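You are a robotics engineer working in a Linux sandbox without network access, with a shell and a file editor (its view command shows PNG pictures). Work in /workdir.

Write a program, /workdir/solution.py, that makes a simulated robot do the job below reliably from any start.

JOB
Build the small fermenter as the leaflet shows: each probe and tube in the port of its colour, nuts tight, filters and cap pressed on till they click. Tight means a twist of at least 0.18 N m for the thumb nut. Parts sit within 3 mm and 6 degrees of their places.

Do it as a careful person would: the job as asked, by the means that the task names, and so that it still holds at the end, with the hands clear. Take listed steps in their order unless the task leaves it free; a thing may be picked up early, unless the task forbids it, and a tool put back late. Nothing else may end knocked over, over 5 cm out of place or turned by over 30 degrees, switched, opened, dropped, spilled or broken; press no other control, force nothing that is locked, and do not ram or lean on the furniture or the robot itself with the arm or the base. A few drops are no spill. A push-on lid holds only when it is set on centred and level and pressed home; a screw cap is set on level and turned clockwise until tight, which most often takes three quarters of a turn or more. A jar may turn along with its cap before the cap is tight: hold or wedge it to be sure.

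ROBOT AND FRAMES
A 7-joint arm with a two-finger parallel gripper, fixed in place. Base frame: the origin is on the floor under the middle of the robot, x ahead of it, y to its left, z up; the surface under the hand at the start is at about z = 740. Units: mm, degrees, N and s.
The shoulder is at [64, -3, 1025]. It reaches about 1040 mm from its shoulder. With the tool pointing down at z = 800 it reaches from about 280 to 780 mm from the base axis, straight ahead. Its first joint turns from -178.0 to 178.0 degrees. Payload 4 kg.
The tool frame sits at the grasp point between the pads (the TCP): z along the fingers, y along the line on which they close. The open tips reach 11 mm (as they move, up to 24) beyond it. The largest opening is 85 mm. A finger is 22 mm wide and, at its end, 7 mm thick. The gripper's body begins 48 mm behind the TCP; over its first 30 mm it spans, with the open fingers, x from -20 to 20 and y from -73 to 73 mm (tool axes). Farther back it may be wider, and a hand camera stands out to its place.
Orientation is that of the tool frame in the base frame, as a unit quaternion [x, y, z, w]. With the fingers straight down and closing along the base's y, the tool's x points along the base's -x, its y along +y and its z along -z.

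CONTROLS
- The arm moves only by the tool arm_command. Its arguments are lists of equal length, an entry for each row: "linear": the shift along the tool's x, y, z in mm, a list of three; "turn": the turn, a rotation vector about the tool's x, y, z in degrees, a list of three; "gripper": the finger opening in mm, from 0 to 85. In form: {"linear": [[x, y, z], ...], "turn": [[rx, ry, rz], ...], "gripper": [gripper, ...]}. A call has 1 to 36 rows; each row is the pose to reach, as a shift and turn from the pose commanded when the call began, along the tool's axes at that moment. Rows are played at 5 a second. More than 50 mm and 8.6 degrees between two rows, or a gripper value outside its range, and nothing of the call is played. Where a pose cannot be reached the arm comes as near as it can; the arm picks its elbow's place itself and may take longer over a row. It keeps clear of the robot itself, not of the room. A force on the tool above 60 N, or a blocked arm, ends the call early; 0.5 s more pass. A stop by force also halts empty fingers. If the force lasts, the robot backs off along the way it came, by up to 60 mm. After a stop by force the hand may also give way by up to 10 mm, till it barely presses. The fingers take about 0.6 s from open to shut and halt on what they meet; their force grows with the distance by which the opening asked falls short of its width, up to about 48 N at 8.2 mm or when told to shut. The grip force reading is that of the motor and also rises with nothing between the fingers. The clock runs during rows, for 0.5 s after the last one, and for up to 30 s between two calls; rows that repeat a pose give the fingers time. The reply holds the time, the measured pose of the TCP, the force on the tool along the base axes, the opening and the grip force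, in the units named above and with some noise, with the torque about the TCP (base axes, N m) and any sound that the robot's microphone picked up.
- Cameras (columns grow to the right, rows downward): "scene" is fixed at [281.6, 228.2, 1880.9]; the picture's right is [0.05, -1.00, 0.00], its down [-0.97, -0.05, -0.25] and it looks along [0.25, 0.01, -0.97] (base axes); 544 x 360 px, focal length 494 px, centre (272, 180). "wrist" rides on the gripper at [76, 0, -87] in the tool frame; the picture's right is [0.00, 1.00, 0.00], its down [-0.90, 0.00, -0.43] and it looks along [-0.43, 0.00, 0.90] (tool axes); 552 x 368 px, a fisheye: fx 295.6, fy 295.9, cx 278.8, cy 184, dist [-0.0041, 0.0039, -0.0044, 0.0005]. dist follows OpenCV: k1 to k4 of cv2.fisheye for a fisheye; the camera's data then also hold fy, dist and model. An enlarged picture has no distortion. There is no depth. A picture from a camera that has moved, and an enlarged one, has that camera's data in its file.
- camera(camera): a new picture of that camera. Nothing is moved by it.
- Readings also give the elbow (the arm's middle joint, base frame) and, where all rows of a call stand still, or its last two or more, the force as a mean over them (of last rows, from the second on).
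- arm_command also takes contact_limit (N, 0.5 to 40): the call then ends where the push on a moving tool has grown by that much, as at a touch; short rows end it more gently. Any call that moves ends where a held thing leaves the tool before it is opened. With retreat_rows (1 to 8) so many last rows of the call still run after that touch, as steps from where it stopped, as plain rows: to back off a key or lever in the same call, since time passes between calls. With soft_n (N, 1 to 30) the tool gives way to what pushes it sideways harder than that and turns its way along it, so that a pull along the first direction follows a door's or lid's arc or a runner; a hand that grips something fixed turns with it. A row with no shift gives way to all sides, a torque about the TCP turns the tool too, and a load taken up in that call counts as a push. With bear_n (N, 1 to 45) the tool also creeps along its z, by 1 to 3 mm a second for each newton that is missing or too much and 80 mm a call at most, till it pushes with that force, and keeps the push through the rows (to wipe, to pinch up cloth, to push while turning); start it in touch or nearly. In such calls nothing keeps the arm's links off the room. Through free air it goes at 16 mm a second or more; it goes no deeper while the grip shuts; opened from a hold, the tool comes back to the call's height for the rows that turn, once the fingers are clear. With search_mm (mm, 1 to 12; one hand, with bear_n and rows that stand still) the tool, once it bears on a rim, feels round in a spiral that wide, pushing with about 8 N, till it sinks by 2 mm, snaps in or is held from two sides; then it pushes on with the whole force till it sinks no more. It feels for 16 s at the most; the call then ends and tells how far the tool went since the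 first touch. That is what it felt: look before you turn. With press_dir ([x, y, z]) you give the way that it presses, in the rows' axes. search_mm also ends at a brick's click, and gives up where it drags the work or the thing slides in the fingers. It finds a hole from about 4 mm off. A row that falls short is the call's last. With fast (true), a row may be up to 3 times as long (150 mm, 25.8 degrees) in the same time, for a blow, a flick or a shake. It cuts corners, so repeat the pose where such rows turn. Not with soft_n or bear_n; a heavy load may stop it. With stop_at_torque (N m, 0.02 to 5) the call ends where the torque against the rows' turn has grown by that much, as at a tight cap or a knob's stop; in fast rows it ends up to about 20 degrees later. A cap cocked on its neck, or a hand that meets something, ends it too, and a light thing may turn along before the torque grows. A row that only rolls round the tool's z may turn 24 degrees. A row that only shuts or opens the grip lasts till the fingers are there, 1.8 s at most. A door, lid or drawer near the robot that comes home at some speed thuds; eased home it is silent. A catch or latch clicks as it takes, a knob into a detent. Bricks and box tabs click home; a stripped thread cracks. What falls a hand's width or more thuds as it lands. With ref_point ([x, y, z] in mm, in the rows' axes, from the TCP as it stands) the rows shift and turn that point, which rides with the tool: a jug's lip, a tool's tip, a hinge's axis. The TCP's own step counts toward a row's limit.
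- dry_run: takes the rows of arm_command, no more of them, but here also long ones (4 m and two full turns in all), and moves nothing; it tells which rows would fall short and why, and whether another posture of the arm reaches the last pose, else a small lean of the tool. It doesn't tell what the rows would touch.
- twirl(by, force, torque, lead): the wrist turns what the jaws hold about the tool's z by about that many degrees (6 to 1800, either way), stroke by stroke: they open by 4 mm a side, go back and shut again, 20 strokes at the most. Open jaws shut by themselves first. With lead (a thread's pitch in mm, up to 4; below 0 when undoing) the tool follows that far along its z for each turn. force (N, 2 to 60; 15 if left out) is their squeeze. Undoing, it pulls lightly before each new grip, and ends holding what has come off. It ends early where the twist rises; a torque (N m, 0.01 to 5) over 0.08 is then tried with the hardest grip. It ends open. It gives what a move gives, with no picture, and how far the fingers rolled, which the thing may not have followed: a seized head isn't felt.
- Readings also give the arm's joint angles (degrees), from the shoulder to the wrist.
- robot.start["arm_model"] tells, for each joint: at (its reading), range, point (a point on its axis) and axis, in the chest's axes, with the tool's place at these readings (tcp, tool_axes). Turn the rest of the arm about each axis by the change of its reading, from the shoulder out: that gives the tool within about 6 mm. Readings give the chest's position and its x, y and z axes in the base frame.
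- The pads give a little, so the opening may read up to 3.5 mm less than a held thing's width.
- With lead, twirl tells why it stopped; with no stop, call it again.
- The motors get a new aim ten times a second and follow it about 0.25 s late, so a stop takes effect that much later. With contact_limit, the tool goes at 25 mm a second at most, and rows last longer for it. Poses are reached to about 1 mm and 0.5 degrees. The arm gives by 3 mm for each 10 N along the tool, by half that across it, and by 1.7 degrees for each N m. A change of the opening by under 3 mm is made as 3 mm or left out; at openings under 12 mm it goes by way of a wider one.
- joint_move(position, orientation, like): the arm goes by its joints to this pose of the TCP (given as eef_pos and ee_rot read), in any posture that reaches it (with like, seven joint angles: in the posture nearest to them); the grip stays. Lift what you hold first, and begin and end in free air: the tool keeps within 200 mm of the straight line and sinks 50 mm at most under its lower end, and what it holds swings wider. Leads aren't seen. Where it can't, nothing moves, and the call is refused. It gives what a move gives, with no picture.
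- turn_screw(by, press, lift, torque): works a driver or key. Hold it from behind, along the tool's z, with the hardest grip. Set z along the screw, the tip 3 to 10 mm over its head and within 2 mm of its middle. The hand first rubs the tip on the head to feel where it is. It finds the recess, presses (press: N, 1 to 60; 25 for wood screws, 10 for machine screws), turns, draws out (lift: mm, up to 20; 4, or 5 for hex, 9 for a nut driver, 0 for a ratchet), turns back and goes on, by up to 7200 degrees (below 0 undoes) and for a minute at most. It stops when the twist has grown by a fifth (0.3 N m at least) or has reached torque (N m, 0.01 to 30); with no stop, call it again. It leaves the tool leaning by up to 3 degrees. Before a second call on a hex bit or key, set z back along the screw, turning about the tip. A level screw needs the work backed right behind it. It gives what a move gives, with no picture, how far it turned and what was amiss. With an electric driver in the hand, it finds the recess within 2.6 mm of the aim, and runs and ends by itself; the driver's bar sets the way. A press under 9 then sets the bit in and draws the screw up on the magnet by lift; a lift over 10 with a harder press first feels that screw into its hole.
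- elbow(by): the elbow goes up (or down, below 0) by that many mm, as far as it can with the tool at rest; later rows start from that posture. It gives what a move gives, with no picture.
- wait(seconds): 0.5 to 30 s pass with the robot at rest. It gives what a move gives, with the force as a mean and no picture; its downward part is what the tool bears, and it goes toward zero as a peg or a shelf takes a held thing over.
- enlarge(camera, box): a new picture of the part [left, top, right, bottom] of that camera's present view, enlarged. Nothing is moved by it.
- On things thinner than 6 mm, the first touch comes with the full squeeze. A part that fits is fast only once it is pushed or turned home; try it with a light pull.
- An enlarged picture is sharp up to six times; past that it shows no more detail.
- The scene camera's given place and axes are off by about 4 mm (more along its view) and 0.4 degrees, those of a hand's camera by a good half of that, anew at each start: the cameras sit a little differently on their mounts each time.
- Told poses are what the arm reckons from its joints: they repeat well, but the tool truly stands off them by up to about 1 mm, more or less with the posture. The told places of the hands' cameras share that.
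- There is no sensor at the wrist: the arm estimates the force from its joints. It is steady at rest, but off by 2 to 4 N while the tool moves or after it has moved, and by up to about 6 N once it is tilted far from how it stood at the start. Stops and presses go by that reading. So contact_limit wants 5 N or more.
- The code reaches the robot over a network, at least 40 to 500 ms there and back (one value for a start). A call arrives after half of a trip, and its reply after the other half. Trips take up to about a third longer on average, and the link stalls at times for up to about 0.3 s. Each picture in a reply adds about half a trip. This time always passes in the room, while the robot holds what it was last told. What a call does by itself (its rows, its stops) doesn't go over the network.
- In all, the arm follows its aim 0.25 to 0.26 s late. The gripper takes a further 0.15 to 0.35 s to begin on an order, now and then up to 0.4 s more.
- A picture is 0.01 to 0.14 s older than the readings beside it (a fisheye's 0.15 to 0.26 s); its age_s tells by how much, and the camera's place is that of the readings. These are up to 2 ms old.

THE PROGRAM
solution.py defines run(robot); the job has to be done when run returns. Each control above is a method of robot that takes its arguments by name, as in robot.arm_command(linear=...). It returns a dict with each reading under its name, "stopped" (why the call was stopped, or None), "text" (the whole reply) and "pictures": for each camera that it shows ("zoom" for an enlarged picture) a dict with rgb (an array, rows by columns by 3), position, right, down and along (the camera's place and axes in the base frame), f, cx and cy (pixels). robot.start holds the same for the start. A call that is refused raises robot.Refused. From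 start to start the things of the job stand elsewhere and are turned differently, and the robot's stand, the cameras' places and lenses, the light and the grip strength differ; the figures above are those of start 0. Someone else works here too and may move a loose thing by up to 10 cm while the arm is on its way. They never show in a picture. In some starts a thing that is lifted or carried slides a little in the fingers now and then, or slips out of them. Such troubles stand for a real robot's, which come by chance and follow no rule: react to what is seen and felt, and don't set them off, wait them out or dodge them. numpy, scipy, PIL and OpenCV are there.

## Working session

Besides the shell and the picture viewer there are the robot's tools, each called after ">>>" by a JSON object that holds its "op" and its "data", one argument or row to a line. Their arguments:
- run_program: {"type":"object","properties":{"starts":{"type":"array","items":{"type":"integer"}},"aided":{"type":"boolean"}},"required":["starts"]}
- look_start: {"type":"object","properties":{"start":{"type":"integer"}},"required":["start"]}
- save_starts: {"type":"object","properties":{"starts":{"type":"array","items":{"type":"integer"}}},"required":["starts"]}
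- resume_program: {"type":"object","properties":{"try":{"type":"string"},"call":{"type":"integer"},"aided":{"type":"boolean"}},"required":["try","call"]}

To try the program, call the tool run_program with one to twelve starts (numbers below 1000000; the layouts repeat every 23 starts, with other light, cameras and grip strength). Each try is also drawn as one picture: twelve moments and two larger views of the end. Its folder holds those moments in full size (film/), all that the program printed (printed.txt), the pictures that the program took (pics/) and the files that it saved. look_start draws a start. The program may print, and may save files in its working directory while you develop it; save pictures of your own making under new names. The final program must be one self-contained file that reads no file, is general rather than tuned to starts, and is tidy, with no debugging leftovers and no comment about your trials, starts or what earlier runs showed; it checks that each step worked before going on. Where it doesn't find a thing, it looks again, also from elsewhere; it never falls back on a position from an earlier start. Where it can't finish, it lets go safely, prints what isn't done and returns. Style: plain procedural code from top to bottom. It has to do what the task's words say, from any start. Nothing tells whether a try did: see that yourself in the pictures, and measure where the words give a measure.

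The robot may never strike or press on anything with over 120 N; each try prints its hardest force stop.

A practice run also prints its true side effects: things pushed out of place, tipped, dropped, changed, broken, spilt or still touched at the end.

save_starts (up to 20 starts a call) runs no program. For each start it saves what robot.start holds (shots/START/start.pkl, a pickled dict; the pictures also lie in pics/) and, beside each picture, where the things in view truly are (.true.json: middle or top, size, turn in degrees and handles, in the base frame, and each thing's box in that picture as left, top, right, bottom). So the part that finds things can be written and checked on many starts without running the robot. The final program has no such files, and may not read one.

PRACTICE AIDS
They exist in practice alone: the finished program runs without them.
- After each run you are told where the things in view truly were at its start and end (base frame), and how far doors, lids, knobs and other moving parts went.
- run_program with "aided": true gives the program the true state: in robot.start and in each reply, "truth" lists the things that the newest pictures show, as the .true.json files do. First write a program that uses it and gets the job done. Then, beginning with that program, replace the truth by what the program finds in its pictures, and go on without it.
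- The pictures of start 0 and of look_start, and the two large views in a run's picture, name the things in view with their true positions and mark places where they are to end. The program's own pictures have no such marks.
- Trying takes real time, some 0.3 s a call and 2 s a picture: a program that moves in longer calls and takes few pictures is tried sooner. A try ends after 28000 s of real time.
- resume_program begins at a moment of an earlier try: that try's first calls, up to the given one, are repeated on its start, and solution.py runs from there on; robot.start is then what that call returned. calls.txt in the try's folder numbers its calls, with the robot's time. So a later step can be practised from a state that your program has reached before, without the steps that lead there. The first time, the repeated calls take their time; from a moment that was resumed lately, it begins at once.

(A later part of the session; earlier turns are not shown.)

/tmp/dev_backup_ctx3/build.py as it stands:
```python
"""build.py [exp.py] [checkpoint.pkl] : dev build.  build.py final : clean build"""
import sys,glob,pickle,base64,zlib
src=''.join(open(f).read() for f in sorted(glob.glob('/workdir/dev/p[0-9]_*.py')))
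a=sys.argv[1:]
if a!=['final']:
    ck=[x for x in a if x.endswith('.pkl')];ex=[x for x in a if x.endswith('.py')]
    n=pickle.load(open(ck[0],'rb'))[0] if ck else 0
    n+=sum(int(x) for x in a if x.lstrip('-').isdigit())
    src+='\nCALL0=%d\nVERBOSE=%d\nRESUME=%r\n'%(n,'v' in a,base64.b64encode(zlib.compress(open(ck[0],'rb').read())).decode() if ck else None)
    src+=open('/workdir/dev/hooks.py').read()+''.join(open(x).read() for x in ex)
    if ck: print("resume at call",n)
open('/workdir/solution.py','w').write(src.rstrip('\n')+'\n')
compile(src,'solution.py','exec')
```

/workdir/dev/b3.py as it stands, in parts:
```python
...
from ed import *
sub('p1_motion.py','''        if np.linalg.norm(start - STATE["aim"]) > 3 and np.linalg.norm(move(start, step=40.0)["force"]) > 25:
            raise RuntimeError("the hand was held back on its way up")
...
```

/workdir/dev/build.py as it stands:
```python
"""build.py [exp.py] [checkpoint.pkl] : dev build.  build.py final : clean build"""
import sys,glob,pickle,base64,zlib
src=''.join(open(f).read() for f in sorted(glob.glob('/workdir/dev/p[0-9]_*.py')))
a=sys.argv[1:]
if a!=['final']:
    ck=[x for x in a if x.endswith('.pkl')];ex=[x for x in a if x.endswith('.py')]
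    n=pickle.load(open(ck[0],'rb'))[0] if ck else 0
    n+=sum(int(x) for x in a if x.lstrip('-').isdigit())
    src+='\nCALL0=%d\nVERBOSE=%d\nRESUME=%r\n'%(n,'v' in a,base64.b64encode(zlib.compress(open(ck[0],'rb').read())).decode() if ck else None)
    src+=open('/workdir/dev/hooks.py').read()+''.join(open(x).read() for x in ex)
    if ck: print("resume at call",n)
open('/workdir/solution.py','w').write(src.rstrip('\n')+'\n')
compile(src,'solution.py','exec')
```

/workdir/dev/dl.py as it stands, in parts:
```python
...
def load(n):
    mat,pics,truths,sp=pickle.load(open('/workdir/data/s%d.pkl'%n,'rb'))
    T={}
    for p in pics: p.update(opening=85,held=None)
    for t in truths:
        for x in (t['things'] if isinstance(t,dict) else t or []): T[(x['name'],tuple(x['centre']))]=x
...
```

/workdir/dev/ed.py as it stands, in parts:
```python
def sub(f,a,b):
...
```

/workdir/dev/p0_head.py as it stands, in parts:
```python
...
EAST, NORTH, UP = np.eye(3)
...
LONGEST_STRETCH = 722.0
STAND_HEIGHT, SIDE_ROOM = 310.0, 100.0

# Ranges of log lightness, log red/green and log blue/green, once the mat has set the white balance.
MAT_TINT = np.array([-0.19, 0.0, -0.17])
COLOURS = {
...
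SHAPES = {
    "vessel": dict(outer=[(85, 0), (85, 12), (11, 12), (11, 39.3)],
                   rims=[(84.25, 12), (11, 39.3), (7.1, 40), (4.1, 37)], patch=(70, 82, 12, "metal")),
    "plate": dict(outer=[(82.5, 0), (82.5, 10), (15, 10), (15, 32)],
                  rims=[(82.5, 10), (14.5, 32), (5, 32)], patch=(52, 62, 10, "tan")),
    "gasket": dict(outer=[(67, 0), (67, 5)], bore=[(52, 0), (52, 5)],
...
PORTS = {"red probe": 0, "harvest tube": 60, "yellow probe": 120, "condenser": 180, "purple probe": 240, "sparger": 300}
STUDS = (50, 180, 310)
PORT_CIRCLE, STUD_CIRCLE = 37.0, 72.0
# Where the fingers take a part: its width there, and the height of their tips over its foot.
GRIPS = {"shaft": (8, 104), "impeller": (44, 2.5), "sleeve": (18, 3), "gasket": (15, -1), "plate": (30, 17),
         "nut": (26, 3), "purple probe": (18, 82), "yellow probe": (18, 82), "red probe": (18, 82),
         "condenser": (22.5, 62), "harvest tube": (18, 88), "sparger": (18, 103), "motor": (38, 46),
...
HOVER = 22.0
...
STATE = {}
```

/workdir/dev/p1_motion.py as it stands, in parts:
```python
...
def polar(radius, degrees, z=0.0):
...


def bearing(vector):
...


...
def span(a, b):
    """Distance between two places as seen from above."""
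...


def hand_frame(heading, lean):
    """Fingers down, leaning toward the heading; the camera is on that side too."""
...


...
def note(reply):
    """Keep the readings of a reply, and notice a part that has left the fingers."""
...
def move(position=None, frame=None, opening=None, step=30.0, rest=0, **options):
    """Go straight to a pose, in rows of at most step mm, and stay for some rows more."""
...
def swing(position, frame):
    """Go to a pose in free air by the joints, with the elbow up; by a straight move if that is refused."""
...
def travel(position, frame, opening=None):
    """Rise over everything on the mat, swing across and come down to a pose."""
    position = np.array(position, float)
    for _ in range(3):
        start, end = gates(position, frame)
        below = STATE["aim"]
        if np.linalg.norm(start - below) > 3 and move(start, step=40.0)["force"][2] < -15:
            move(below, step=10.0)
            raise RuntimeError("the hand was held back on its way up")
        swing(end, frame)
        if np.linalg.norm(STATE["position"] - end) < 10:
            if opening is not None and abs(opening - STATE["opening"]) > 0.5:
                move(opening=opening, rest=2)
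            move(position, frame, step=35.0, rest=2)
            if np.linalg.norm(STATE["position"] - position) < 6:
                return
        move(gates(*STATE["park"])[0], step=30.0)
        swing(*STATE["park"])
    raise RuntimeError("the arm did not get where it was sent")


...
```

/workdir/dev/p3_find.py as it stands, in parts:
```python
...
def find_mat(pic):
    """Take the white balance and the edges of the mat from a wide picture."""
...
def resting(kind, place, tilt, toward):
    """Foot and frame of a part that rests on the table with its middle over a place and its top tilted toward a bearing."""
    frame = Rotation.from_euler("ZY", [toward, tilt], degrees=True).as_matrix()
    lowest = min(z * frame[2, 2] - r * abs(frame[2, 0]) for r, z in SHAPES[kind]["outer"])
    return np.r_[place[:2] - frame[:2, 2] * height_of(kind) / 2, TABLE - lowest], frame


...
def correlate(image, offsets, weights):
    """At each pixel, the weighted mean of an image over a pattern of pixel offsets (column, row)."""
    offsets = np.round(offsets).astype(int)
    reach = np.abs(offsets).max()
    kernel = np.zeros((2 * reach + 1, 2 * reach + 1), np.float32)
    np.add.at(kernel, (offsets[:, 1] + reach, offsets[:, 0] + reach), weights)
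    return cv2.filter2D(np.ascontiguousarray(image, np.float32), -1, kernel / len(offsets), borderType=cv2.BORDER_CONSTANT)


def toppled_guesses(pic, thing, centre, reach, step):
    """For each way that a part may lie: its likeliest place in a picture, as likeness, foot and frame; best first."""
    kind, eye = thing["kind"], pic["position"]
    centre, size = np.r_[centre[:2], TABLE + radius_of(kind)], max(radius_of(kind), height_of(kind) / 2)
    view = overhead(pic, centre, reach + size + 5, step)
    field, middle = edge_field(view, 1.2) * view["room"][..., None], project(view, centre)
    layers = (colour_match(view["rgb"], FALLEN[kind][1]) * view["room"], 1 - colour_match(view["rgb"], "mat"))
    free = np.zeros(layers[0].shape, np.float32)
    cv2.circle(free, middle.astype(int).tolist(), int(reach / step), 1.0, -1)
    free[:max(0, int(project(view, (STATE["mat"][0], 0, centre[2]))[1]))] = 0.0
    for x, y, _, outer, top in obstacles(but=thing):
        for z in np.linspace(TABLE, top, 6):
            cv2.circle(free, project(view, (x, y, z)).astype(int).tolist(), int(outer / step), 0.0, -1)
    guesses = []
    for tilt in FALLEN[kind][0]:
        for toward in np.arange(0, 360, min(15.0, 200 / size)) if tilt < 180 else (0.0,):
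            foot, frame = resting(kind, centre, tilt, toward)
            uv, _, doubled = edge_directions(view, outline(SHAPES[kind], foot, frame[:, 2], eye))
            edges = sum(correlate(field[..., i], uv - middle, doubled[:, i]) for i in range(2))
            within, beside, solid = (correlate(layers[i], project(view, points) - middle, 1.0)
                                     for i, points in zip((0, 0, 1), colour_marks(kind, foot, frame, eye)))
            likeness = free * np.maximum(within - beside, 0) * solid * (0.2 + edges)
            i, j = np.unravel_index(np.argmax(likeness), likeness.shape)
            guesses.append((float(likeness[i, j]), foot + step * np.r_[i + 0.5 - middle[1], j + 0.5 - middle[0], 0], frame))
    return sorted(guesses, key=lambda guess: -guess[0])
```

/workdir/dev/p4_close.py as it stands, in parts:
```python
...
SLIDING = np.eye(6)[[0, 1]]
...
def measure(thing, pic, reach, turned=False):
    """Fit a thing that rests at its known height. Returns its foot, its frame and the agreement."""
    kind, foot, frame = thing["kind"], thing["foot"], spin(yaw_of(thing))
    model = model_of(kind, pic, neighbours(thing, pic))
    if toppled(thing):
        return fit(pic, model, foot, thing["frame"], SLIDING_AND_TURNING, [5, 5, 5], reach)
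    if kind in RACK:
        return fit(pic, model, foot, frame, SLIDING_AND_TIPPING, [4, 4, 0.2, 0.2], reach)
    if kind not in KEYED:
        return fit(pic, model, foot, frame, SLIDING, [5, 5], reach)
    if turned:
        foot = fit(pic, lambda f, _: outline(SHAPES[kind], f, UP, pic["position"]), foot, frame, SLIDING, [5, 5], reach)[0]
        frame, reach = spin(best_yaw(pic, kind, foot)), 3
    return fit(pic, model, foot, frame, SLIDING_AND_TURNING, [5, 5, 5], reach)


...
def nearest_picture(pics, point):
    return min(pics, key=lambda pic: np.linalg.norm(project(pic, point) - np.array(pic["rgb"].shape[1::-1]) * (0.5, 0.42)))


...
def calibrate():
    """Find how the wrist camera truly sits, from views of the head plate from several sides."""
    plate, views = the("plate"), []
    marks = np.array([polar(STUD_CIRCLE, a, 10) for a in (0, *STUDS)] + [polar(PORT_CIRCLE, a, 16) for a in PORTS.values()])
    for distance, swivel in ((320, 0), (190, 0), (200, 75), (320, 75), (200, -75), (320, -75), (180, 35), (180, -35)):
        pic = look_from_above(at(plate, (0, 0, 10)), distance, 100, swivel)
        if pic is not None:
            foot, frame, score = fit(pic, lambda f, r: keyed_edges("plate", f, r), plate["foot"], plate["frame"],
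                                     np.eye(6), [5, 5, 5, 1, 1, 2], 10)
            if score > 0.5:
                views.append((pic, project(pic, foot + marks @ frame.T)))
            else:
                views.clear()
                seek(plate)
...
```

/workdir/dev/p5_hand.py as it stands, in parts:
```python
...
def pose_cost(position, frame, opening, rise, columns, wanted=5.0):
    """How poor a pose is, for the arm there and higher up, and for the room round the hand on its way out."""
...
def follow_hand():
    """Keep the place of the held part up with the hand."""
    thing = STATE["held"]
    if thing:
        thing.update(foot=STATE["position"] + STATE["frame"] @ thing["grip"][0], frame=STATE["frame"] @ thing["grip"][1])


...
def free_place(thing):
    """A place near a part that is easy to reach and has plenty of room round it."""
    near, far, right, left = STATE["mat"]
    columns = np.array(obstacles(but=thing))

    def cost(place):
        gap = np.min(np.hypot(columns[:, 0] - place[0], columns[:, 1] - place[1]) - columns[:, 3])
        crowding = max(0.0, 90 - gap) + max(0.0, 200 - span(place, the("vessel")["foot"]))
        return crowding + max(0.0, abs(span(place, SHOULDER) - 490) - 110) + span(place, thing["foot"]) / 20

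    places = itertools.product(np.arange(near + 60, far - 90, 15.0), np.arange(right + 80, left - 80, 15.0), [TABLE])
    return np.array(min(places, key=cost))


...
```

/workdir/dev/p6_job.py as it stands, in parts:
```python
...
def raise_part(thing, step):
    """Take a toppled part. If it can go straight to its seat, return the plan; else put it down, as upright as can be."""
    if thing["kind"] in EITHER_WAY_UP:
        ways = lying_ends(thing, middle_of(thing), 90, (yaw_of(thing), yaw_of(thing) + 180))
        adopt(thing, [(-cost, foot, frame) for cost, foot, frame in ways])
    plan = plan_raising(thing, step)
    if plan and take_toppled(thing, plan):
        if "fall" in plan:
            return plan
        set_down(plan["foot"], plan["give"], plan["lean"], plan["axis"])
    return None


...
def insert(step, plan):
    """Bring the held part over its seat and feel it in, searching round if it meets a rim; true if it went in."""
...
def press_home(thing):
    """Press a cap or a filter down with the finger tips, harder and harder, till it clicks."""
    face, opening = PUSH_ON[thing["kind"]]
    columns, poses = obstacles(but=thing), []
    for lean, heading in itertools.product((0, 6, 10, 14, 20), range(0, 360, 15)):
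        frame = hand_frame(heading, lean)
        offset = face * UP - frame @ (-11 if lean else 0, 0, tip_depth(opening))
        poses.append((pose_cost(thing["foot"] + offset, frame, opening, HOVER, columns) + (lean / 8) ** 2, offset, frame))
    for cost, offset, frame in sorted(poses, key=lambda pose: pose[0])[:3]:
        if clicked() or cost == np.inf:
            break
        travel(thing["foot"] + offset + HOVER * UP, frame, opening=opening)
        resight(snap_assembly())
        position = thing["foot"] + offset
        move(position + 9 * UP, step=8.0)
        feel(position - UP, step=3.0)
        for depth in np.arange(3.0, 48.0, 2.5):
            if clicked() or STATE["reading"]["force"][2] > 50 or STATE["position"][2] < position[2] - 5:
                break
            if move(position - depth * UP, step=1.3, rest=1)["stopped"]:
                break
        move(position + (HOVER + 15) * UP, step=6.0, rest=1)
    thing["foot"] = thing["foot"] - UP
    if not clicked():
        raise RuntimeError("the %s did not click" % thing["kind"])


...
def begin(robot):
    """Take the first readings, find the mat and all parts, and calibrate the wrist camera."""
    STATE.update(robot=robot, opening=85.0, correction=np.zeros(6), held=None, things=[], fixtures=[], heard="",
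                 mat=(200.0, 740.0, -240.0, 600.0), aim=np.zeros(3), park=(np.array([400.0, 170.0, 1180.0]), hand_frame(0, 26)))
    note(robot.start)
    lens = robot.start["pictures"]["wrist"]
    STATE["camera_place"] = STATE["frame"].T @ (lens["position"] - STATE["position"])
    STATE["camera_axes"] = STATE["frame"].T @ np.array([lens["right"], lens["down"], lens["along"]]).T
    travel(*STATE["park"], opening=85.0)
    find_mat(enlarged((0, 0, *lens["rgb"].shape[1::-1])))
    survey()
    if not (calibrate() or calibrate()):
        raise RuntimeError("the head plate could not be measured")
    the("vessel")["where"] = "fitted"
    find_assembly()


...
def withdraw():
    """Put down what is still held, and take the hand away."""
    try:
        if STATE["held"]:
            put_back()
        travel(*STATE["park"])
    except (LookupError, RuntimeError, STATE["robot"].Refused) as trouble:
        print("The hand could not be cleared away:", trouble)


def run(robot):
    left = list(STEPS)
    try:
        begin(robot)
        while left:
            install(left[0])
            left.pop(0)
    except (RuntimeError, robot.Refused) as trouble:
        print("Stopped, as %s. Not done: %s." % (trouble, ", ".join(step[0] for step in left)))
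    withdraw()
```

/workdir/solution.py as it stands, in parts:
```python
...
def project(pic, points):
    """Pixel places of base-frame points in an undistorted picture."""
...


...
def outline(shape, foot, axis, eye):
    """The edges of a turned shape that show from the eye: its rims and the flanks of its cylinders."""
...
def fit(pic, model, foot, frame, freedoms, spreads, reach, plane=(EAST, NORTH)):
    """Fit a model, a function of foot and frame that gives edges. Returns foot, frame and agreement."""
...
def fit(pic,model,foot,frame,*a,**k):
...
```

```bash
cd /workdir && mkdir -p backup && cp -r dev backup/dev_run29 && awk 'length>120 {print FILENAME":"FNR": "length}' dev/p[0-9]_*.py; python dev/build.py final; python - <<'E'
import ast,collections
src=open('/workdir/solution.py').read()
t=ast.parse(src)
loads=collections.Counter(n.id for n in ast.walk(t) if isinstance(n,ast.Name) and isinstance(n.ctx,ast.Load))
for n in t.body:
    if isinstance(n,ast.FunctionDef):
        if not loads[n.name]: print("unused fn",n.name)
        st={x.id for x in ast.walk(n) if isinstance(x,ast.Name) and isinstance(x.ctx,ast.Store)}|{a.arg for a in n.args.args}
        ld={x.id for x in ast.walk(n) if isinstance(x,ast.Name) and isinstance(x.ctx,ast.Load)}
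        for v in st-ld-{'_'}: print("unused local",n.name,v)
    elif isinstance(n,ast.Assign):
        for x in ast.walk(n.targets[0]):
            if isinstance(x,ast.Name) and not loads[x.id]: print("unused const",x.id)
import builtins
defined={n.name for n in ast.walk(t) if isinstance(n,ast.FunctionDef)}|{x.id for x in ast.walk(t) if isinstance(x,ast.Name) and isinstance(x.ctx,ast.Store)}|{x.arg for x in ast.walk(t) if isinstance(x,ast.arg)}|set(dir(builtins))|{'np','cv2','functools','itertools','least_squares','Rotation','trouble'}
print("undefined",set(loads)-defined)
E
cat dev/hooks.py
```

```text
dev/p0_head.py:109: 126
dev/p3_find.py:131: 124
dev/p3_find.py:163: 123
dev/p3_find.py:189: 124
dev/p4_close.py:145: 123
dev/p4_close.py:167: 123
dev/p4_close.py:311: 124
dev/p5_hand.py:120: 121
dev/p6_job.py:80: 122
dev/p6_job.py:235: 122
dev/p6_job.py:310: 128
unused local clearance near
unused fn run
undefined set()
# ================= dev hooks =================
import pickle,time,base64,zlib
np.set_printoptions(legacy='1.25',suppress=True,linewidth=200,precision=2)
DEV=dict(calls=CALL0,n=0,log=open('log.txt','w'))
def log(*a):
    print('[%d t%.0f w%.0f]'%(DEV['calls'],STATE['reading']['clock'] if 'reading' in STATE else 0,time.time()%10000),*a,file=DEV['log'],flush=True)
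def tilt(F): return np.degrees(F[:2,2])
class Spy:
    def __init__(s,r): s._r=r;s.Refused=r.Refused;s.start=r.start
    def __getattr__(s,name):
        f=getattr(s._r,name)
        def g(**k):
            DEV['calls']+=1
            try: r=f(**k)
            except s._r.Refused as e:
                DEV['calls']-=1;log('REFUSED',name,str(e)[:300]);raise
            ex={a:b for a,b in k.items() if a not in('linear','turn','gripper','position','orientation','like','box','camera')}
            txt=[l for l in r['text'].split('\n') if l and l.split(':')[0] not in('clock','eef_pos','ee_rot','force','moment','opening','grip_force','joint angles','elbow','chest position','chest axes','mean force') and not l.startswith('joints allow')]
            if r.get('truth'): DEV['truth']=r['truth']
            if name!='enlarge' and (ex and 'stop_at_torque' not in ex or r['stopped'] and 'stop_at_torque' not in ex or r.get('heard') or np.linalg.norm(r['force'])>15 or VERBOSE):
                log('   ',name,ex,'pos',np.array(r['eef_pos']),'F',r['force'],'M',r.get('moment'),'op',r['opening'],' | '.join(txt)[:400])
            return r
        return g
_fit=fit
def fit(pic,model,foot,frame,*a,**k):
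    f,F,s=_fit(pic,model,foot,frame,*a,**k)
    DEV['n']+=1;n=DEV['calls']
    im=pic['rgb'].copy()
    for u in project(pic,model(f,F)[:,:3])-.5:
        if abs(u).max()<5000:cv2.circle(im,(int(u[0]*8),int(u[1]*8)),5,(255,0,255),-1,cv2.LINE_AA,3)
    cv2.imwrite('f%03d_%03d.jpg'%(n,DEV['n']),im[...,::-1],[1,92])
    log('  fit f%03d_%03d'%(n,DEV['n']),f,'d',f-foot,'tilt',tilt(F),'yaw %.1f s %.2f'%(bearing(F[:,0]),s))
    return f,F,s
_enl=enlarged
def enlarged(box):
    p=_enl(box)
    q=dict(p,rgb=cv2.imencode('.jpg',p['rgb'],[1,97])[1],tcp=STATE['position'],F=STATE['frame'],things=STATE['things'],white=STATE.get('white'),corr=STATE['correction'],truth=DEV.get('truth'))
    pickle.dump(q,open('q%03d.pkl'%DEV['calls'],'wb'));return p
def checkpoint(name):
    pickle.dump((DEV['calls'],{k:v for k,v in STATE.items() if k not in('robot','reading')},{k:(v if k!='rgb' else v*0) for k,v in STATE['robot'].start['pictures']['wrist'].items()}),open('ck_%s.pkl'%name.replace(' ','_'),'wb'));log('== checkpoint',name)
def restore(robot):
    _,st,lens=pickle.loads(zlib.decompress(base64.b64decode(RESUME)))
    STATE.update(st);STATE['robot']=robot;STATE.setdefault('heard','');STATE.setdefault('park',(np.array([400.0, 170.0, 1180.0]), hand_frame(0, 26)));note(robot.start)
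    robot.start=dict(robot.start,pictures={'wrist':lens})
def traced(name,show=lambda r:r):
    f=globals()[name]
    def g(*a,**k):
        t=time.time();r=f(*a,**k);log(name,*[x['kind'] if isinstance(x,dict) and 'kind' in x else x for x in a if isinstance(x,str) or isinstance(x,dict) and 'kind' in x],'->',show(r),'%.1fs'%(time.time()-t));return r
    globals()[name]=g
traced('plan_grip',lambda r:r and {k:(round(float(v),1) if k!='offset' else v) for k,v in r.items()})
traced('resight');traced('confirm');traced('insert');traced('in_place');traced('plan_strokes');traced('helpful_turn');traced('put_aside');traced('find_assembly')
traced('take');traced('take_toppled');traced('turn_nut',lambda r:round(r))
traced('examine',lambda r:[(round(x[0],2),x[1][:2].round(),round(tilt_of(x[2]))) for x in sorted(r,key=lambda x:-x[0])[:3]])
traced('plan_raising',lambda r:r and {k:np.round(np.hstack([v]) if k!='take' else np.hstack(v),1) for k,v in r.items()})
_seek=seek
def seek(t):
    r=_seek(t);tr=min(DEV.get('truth') or [dict(name='',centre=[0,0,0])],key=lambda x:span(x['centre'],middle_of(t)))
    log('seek',t['kind'],'-> %.2f'%r,middle_of(t),'tilt %.0f toward %.0f'%(tilt_of(t['frame']),yaw_of(t)),'| truth',tr['name'],tr['centre'],tr.get('tilt'));return r
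traced('calibrate',lambda r:(r,STATE['correction']))
traced('check_load',lambda r:(r,STATE['held']['grip'][0],Rotation.from_matrix(STATE['held']['grip'][1]).apply([0,0,1])*57.3))
traced('survey',lambda r:[(t['kind'],t['foot'][:2].round()) for t in STATE['things']])

_install,_begin,_run=install,begin,run
def install(step):
    i=STEPS.index(step)
    if i<STATE.get('done',0): return
    log('==== step',i,step[0]);_install(step);STATE['done']=i+1;checkpoint('%02d'%i)
    if STOP==i: raise RuntimeError('dev stop')
def begin(robot):
    if RESUME: restore(robot)
    else: _begin(robot);checkpoint('begun')
STOP=None
def run(robot):
    try: _run(Spy(robot))
    except BaseException:
        import traceback;log(traceback.format_exc());raise
    log('END')
```

```bash
cd /workdir && python - <<'E'
import pickle,glob,numpy as np
for f in sorted(glob.glob('shots/*/start.pkl'),key=lambda s:int(s.split('/')[1])):
    s=pickle.load(open(f,'rb'));print(f.split('/')[1],s['eef_pos'],s['ee_rot'],s['opening'])
E
sed -n 105,112p dev/p0_head.py; cat dev/ed.py
```

```text
0 [309.9, 339.3, 1078.2] [-0.001, 1.0, 0.0, 0.0] 85.2
1 [423.7, -178.5, 1105.5] [0.0, 1.0, 0.0, 0.0] 85.3
2 [434.9, -224.4, 1058.3] [0.0, 1.0, 0.0, 0.001] 85.0
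3 [508.8, 1.3, 1006.0] [0.0, 1.0, 0.0, 0.0] 85.3
4 [427.7, 169.2, 1101.2] [0.0, 1.0, 0.0, -0.001] 85.2
5 [496.3, -221.7, 1027.1] [-0.001, 1.0, 0.0, 0.001] 85.2
6 [465.0, -280.7, 1022.6] [-0.002, 1.0, 0.0, 0.0] 85.2
7 [276.6, 335.7, 1030.9] [-0.001, 1.0, 0.0, 0.0] 85.1
8 [435.7, 147.7, 1064.9] [-0.001, 1.0, 0.0, 0.001] 85.1
9 [315.5, -274.9, 1100.2] [-0.001, 1.0, 0.0, 0.0] 85.3
10 [357.2, -272.7, 1088.6] [-0.001, 1.0, 0.0, 0.0] 85.1
11 [447.6, -308.5, 1063.4] [-0.001, 1.0, 0.0, 0.0] 85.1
12 [476.7, -260.0, 998.5] [-0.001, 1.0, 0.0, 0.0] 85.2
13 [448.0, 93.1, 1094.0] [-0.003, 1.0, -0.001, 0.001] 85.1
14 [510.1, -69.3, 1038.8] [0.0, 1.0, 0.0, 0.0] 85.1
15 [458.0, 40.4, 1067.0] [0.0, 1.0, 0.0, 0.0] 85.2
16 [441.5, 317.2, 1001.0] [0.0, 1.0, 0.001, 0.001] 85.1
17 [445.7, 22.2, 1070.2] [0.004, 1.0, 0.0, 0.0] 85.2
18 [246.9, 387.5, 1075.3] [0.0, 1.0, 0.0, 0.0] 85.2
19 [454.5, -69.8, 1093.6] [0.0, 1.0, -0.001, -0.001] 85.1
23 [273.0, 370.1, 1018.7] [-0.001, 1.0, 0.0, 0.0] 85.1
24 [400.0, -225.6, 1110.1] [0.0, 1.0, 0.0, 0.0] 85.3
25 [527.8, -128.5, 1003.7] [0.0, 1.0, 0.0, 0.0] 85.2
26 [475.9, 83.5, 1020.4] [-0.001, 1.0, 0.0, 0.001] 85.3
27 [401.7, -181.9, 1108.3] [0.0, 1.0, 0.0, 0.001] 85.3
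28 [425.9, 239.1, 1108.9] [-0.001, 1.0, 0.0, -0.001] 85.3
29 [541.1, 51.2, 1018.1] [0.0, 1.0, 0.0, 0.0] 85.2
30 [457.2, 51.3, 1050.8] [0.0, 1.0, 0.0, 0.0] 85.0
31 [441.9, 126.8, 1030.8] [0.0, 1.0, 0.0, 0.0] 85.1
32 [475.4, 5.4, 1008.3] [0.0, 1.0, 0.0, 0.0] 85.1
33 [449.4, 95.7, 1106.1] [-0.001, 1.0, 0.001, -0.001] 85.3
34 [510.0, -188.1, 1046.6] [0.0, 1.0, 0.0, 0.0] 85.2
35 [413.8, -341.4, 1095.8] [0.0, 1.0, 0.0, 0.0] 85.2
36 [487.6, -95.2, 1057.6] [-0.002, 1.0, 0.0, -0.001] 85.2
37 [448.0, 102.2, 1071.5] [0.0, 1.0, 0.0, 0.0] 85.0
38 [484.8, 246.0, 1061.2] [0.0, 1.0, 0.0, 0.0] 85.3
39 [247.7, 387.3, 1094.6] [0.0, 1.0, 0.0, 0.0] 85.3
40 [363.4, 390.1, 1005.2] [-0.001, 1.0, -0.001, 0.0] 85.1
41 [452.1, -145.3, 1081.7] [-0.001, 1.0, 0.0, 0.0] 85.2
42 [494.1, 37.4, 1006.6] [0.0, 1.0, 0.0, 0.0] 85.3
STEPS = [("shaft", 0, 0, 16, 24, 0), ("impeller", 0, 0, 40, 110, 66), ("sleeve", 0, 0, 58, 92, 48),
         ("impeller", 0, 0, 78, 72, 30), ("gasket", 0, 0, 105, 31, 9), ("plate", 0, 0, 110, 40, 0)]
STEPS += [("nut", angle, STUD_CIRCLE, 127, 9, 0) for angle in STUDS]
STEPS += [(kind, PORTS[kind], PORT_CIRCLE, 126 - stem, stem, 0) for kind, stem in (
    ("purple probe", 75), ("yellow probe", 75), ("red probe", 75), ("condenser", 30), ("harvest tube", 85), ("sparger", 100))]
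STEPS += [("motor", 0, 0, 121, 29, 0), ("cap", PORTS["harvest tube"], PORT_CIRCLE, 149, 8, 0),
          ("white filter", PORTS["condenser"], PORT_CIRCLE, 183, 8, 0),
          ("blue filter", PORTS["sparger"], PORT_CIRCLE, 149, 8, 0)]
def sub(f,a,b):
    f='/workdir/dev/'+f;s=open(f).read();assert s.count(a)==1,(f,a,s.count(a));open(f,'w').write(s.replace(a,b))
def between(f,a,b,new):
    f='/workdir/dev/'+f;s=open(f).read();i=s.index(a);j=s.index(b,i) if b else len(s);open(f,'w').write(s[:i]+new+s[j:])
```

```bash
cd /workdir && python - <<'E'
import sys;sys.path.insert(0,'dev')
from ed import *
sub('p0_head.py','''STEPS += [(kind, PORTS[kind], PORT_CIRCLE, 126 - stem, stem, 0) for kind, stem in (
    ("purple probe", 75), ("yellow probe", 75), ("red probe", 75), ("condenser", 30), ("harvest tube", 85), ("sparger", 100))]
''','''STEPS += [(kind, PORTS[kind], PORT_CIRCLE, 126 - stem, stem, 0) for kind, stem in STEMS.items()]
''')
sub('p0_head.py','''PORT_CIRCLE, STUD_CIRCLE = 37.0, 72.0
''','''PORT_CIRCLE, STUD_CIRCLE = 37.0, 72.0
# How deep each probe and tube goes into its port, in the order of the leaflet.
STEMS = {"purple probe": 75, "yellow probe": 75, "red probe": 75, "condenser": 30, "harvest tube": 85, "sparger": 100}
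''')
sub('p1_motion.py','''    near, far, right, left = STATE["mat"]
    x, y, height = (points''','''    _, far, right, left = STATE["mat"]
    x, y, height = (points''')
sub('p3_find.py','''"""Foot and frame of a part that rests on the table with its middle over a place and its top tilted toward a bearing."""''',
 '''"""Foot and frame of a part that rests on the table, its middle over a place, its top tilted toward a bearing."""''')
sub('p3_find.py','''    return cv2.filter2D(np.ascontiguousarray(image, np.float32), -1, kernel / len(offsets), borderType=cv2.BORDER_CONSTANT)
''','''    image = np.ascontiguousarray(image, np.float32)
    return cv2.filter2D(image, -1, kernel / len(offsets), borderType=cv2.BORDER_CONSTANT)
''')
sub('p3_find.py','''            guesses.append((float(likeness[i, j]), foot + step * np.r_[i + 0.5 - middle[1], j + 0.5 - middle[0], 0], frame))
''','''            shift = step * np.r_[i + 0.5 - middle[1], j + 0.5 - middle[0], 0]
            guesses.append((float(likeness[i, j]), foot + shift, frame))
''')
sub('p4_close.py','''        foot = fit(pic, lambda f, _: outline(SHAPES[kind], f, UP, pic["position"]), foot, frame, SLIDING, [5, 5], reach)[0]
''','''        foot = fit(pic, lambda f, _: outline(SHAPES[kind], f, UP, pic["position"]),
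                   foot, frame, SLIDING, [5, 5], reach)[0]
''')
sub('p4_close.py','''    return min(pics, key=lambda pic: np.linalg.norm(project(pic, point) - np.array(pic["rgb"].shape[1::-1]) * (0.5, 0.42)))
''','''    """The picture that has a point most nearly in its middle."""
    return min(pics, key=lambda pic: span(project(pic, point), np.multiply(pic["rgb"].shape[1::-1], (0.5, 0.42))))
''')
sub('p4_close.py','''    marks = np.array([polar(STUD_CIRCLE, a, 10) for a in (0, *STUDS)] + [polar(PORT_CIRCLE, a, 16) for a in PORTS.values()])
''','''    marks = np.array([polar(STUD_CIRCLE, a, 10) for a in (0, *STUDS)]
                     + [polar(PORT_CIRCLE, a, 16) for a in PORTS.values()])
''')
sub('p5_hand.py','''    thing = STATE["held"]
    if thing:
        thing.update(foot=STATE["position"] + STATE["frame"] @ thing["grip"][0], frame=STATE["frame"] @ thing["grip"][1])
''','''    if STATE["held"]:
        place, axes = STATE["held"]["grip"]
        STATE["held"].update(foot=STATE["position"] + STATE["frame"] @ place, frame=STATE["frame"] @ axes)
''')
sub('p6_job.py','''"""Take a toppled part. If it can go straight to its seat, return the plan; else put it down, as upright as can be."""''',
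 '''"""Take a toppled part. If it can go straight to its seat, return the plan; else put it down more upright."""''')
sub('p6_job.py','''        poses.append((pose_cost(thing["foot"] + offset, frame, opening, HOVER, columns) + (lean / 8) ** 2, offset, frame))
''','''        cost = pose_cost(thing["foot"] + offset, frame, opening, HOVER, columns) + (lean / 8) ** 2
        poses.append((cost, offset, frame))
''')
sub('p6_job.py','''    STATE.update(robot=robot, opening=85.0, correction=np.zeros(6), held=None, things=[], fixtures=[], heard="",
                 mat=(200.0, 740.0, -240.0, 600.0), aim=np.zeros(3), park=(np.array([400.0, 170.0, 1180.0]), hand_frame(0, 26)))
    note(robot.start)
''','''    STATE.update(robot=robot, opening=85.0, correction=np.zeros(6), held=None, things=[], fixtures=[], heard="",
                 aim=np.zeros(3), park=(PARK, hand_frame(0, PARK_LEAN)))
    note(robot.start)
''')
sub('p6_job.py','''    travel(*STATE["park"], opening=85.0)
    find_mat(''','''    swing(*STATE["park"])
    move(*STATE["park"], rest=2)
    find_mat(''')
sub('p0_head.py','''STAND_HEIGHT, SIDE_ROOM = 310.0, 100.0
''','''STAND_HEIGHT, SIDE_ROOM = 310.0, 100.0
# Where the hand waits, high over the table, with a wide view of it.
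PARK, PARK_LEAN = np.array([400.0, 170.0, 1180.0]), 26.0
''')
sub('p6_job.py','''    except (RuntimeError, robot.Refused) as trouble:
        print("Stopped''','''    except Exception as trouble:
        print("Stopped''')
sub('p6_job.py','''    except (LookupError, RuntimeError, STATE["robot"].Refused) as trouble:''','''    except Exception as trouble:''')
E
awk 'length>120 {print FILENAME":"FNR": "length}' dev/p[0-9]_*.py; python dev/build.py final; python -c "
import sys;sys.path.insert(0,'/workdir');import solution as s;print(s.STEPS)"; wc solution.py; rm -rf __pycache__; ls runs | tail -3; ls runs/$(ls runs | tail -1) | grep -v -E '^(f[0-9]|q[0-9]|ck_)' | head; df -h /workdir | tail -1
```

```text
[('shaft', 0, 0, 16, 24, 0), ('impeller', 0, 0, 40, 110, 66), ('sleeve', 0, 0, 58, 92, 48), ('impeller', 0, 0, 78, 72, 30), ('gasket', 0, 0, 105, 31, 9), ('plate', 0, 0, 110, 40, 0), ('nut', 50, 72.0, 127, 9, 0), ('nut', 180, 72.0, 127, 9, 0), ('nut', 310, 72.0, 127, 9, 0), ('purple probe', 240, 37.0, 51, 75, 0), ('yellow probe', 120, 37.0, 51, 75, 0), ('red probe', 0, 37.0, 51, 75, 0), ('condenser', 180, 37.0, 96, 30, 0), ('harvest tube', 60, 37.0, 41, 85, 0), ('sparger', 300, 37.0, 26, 100, 0), ('motor', 0, 0, 121, 29, 0), ('cap', 60, 37.0, 149, 8, 0), ('white filter', 180, 37.0, 183, 8, 0), ('blue filter', 300, 37.0, 149, 8, 0)]
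 1751 11679 88649 solution.py
029_start30
029_start31
029_start32
calls.txt
film
film.png
log.txt
pics
printed.txt
solution.py
/dev/vda        252G  6.3G   75G   8% /
```

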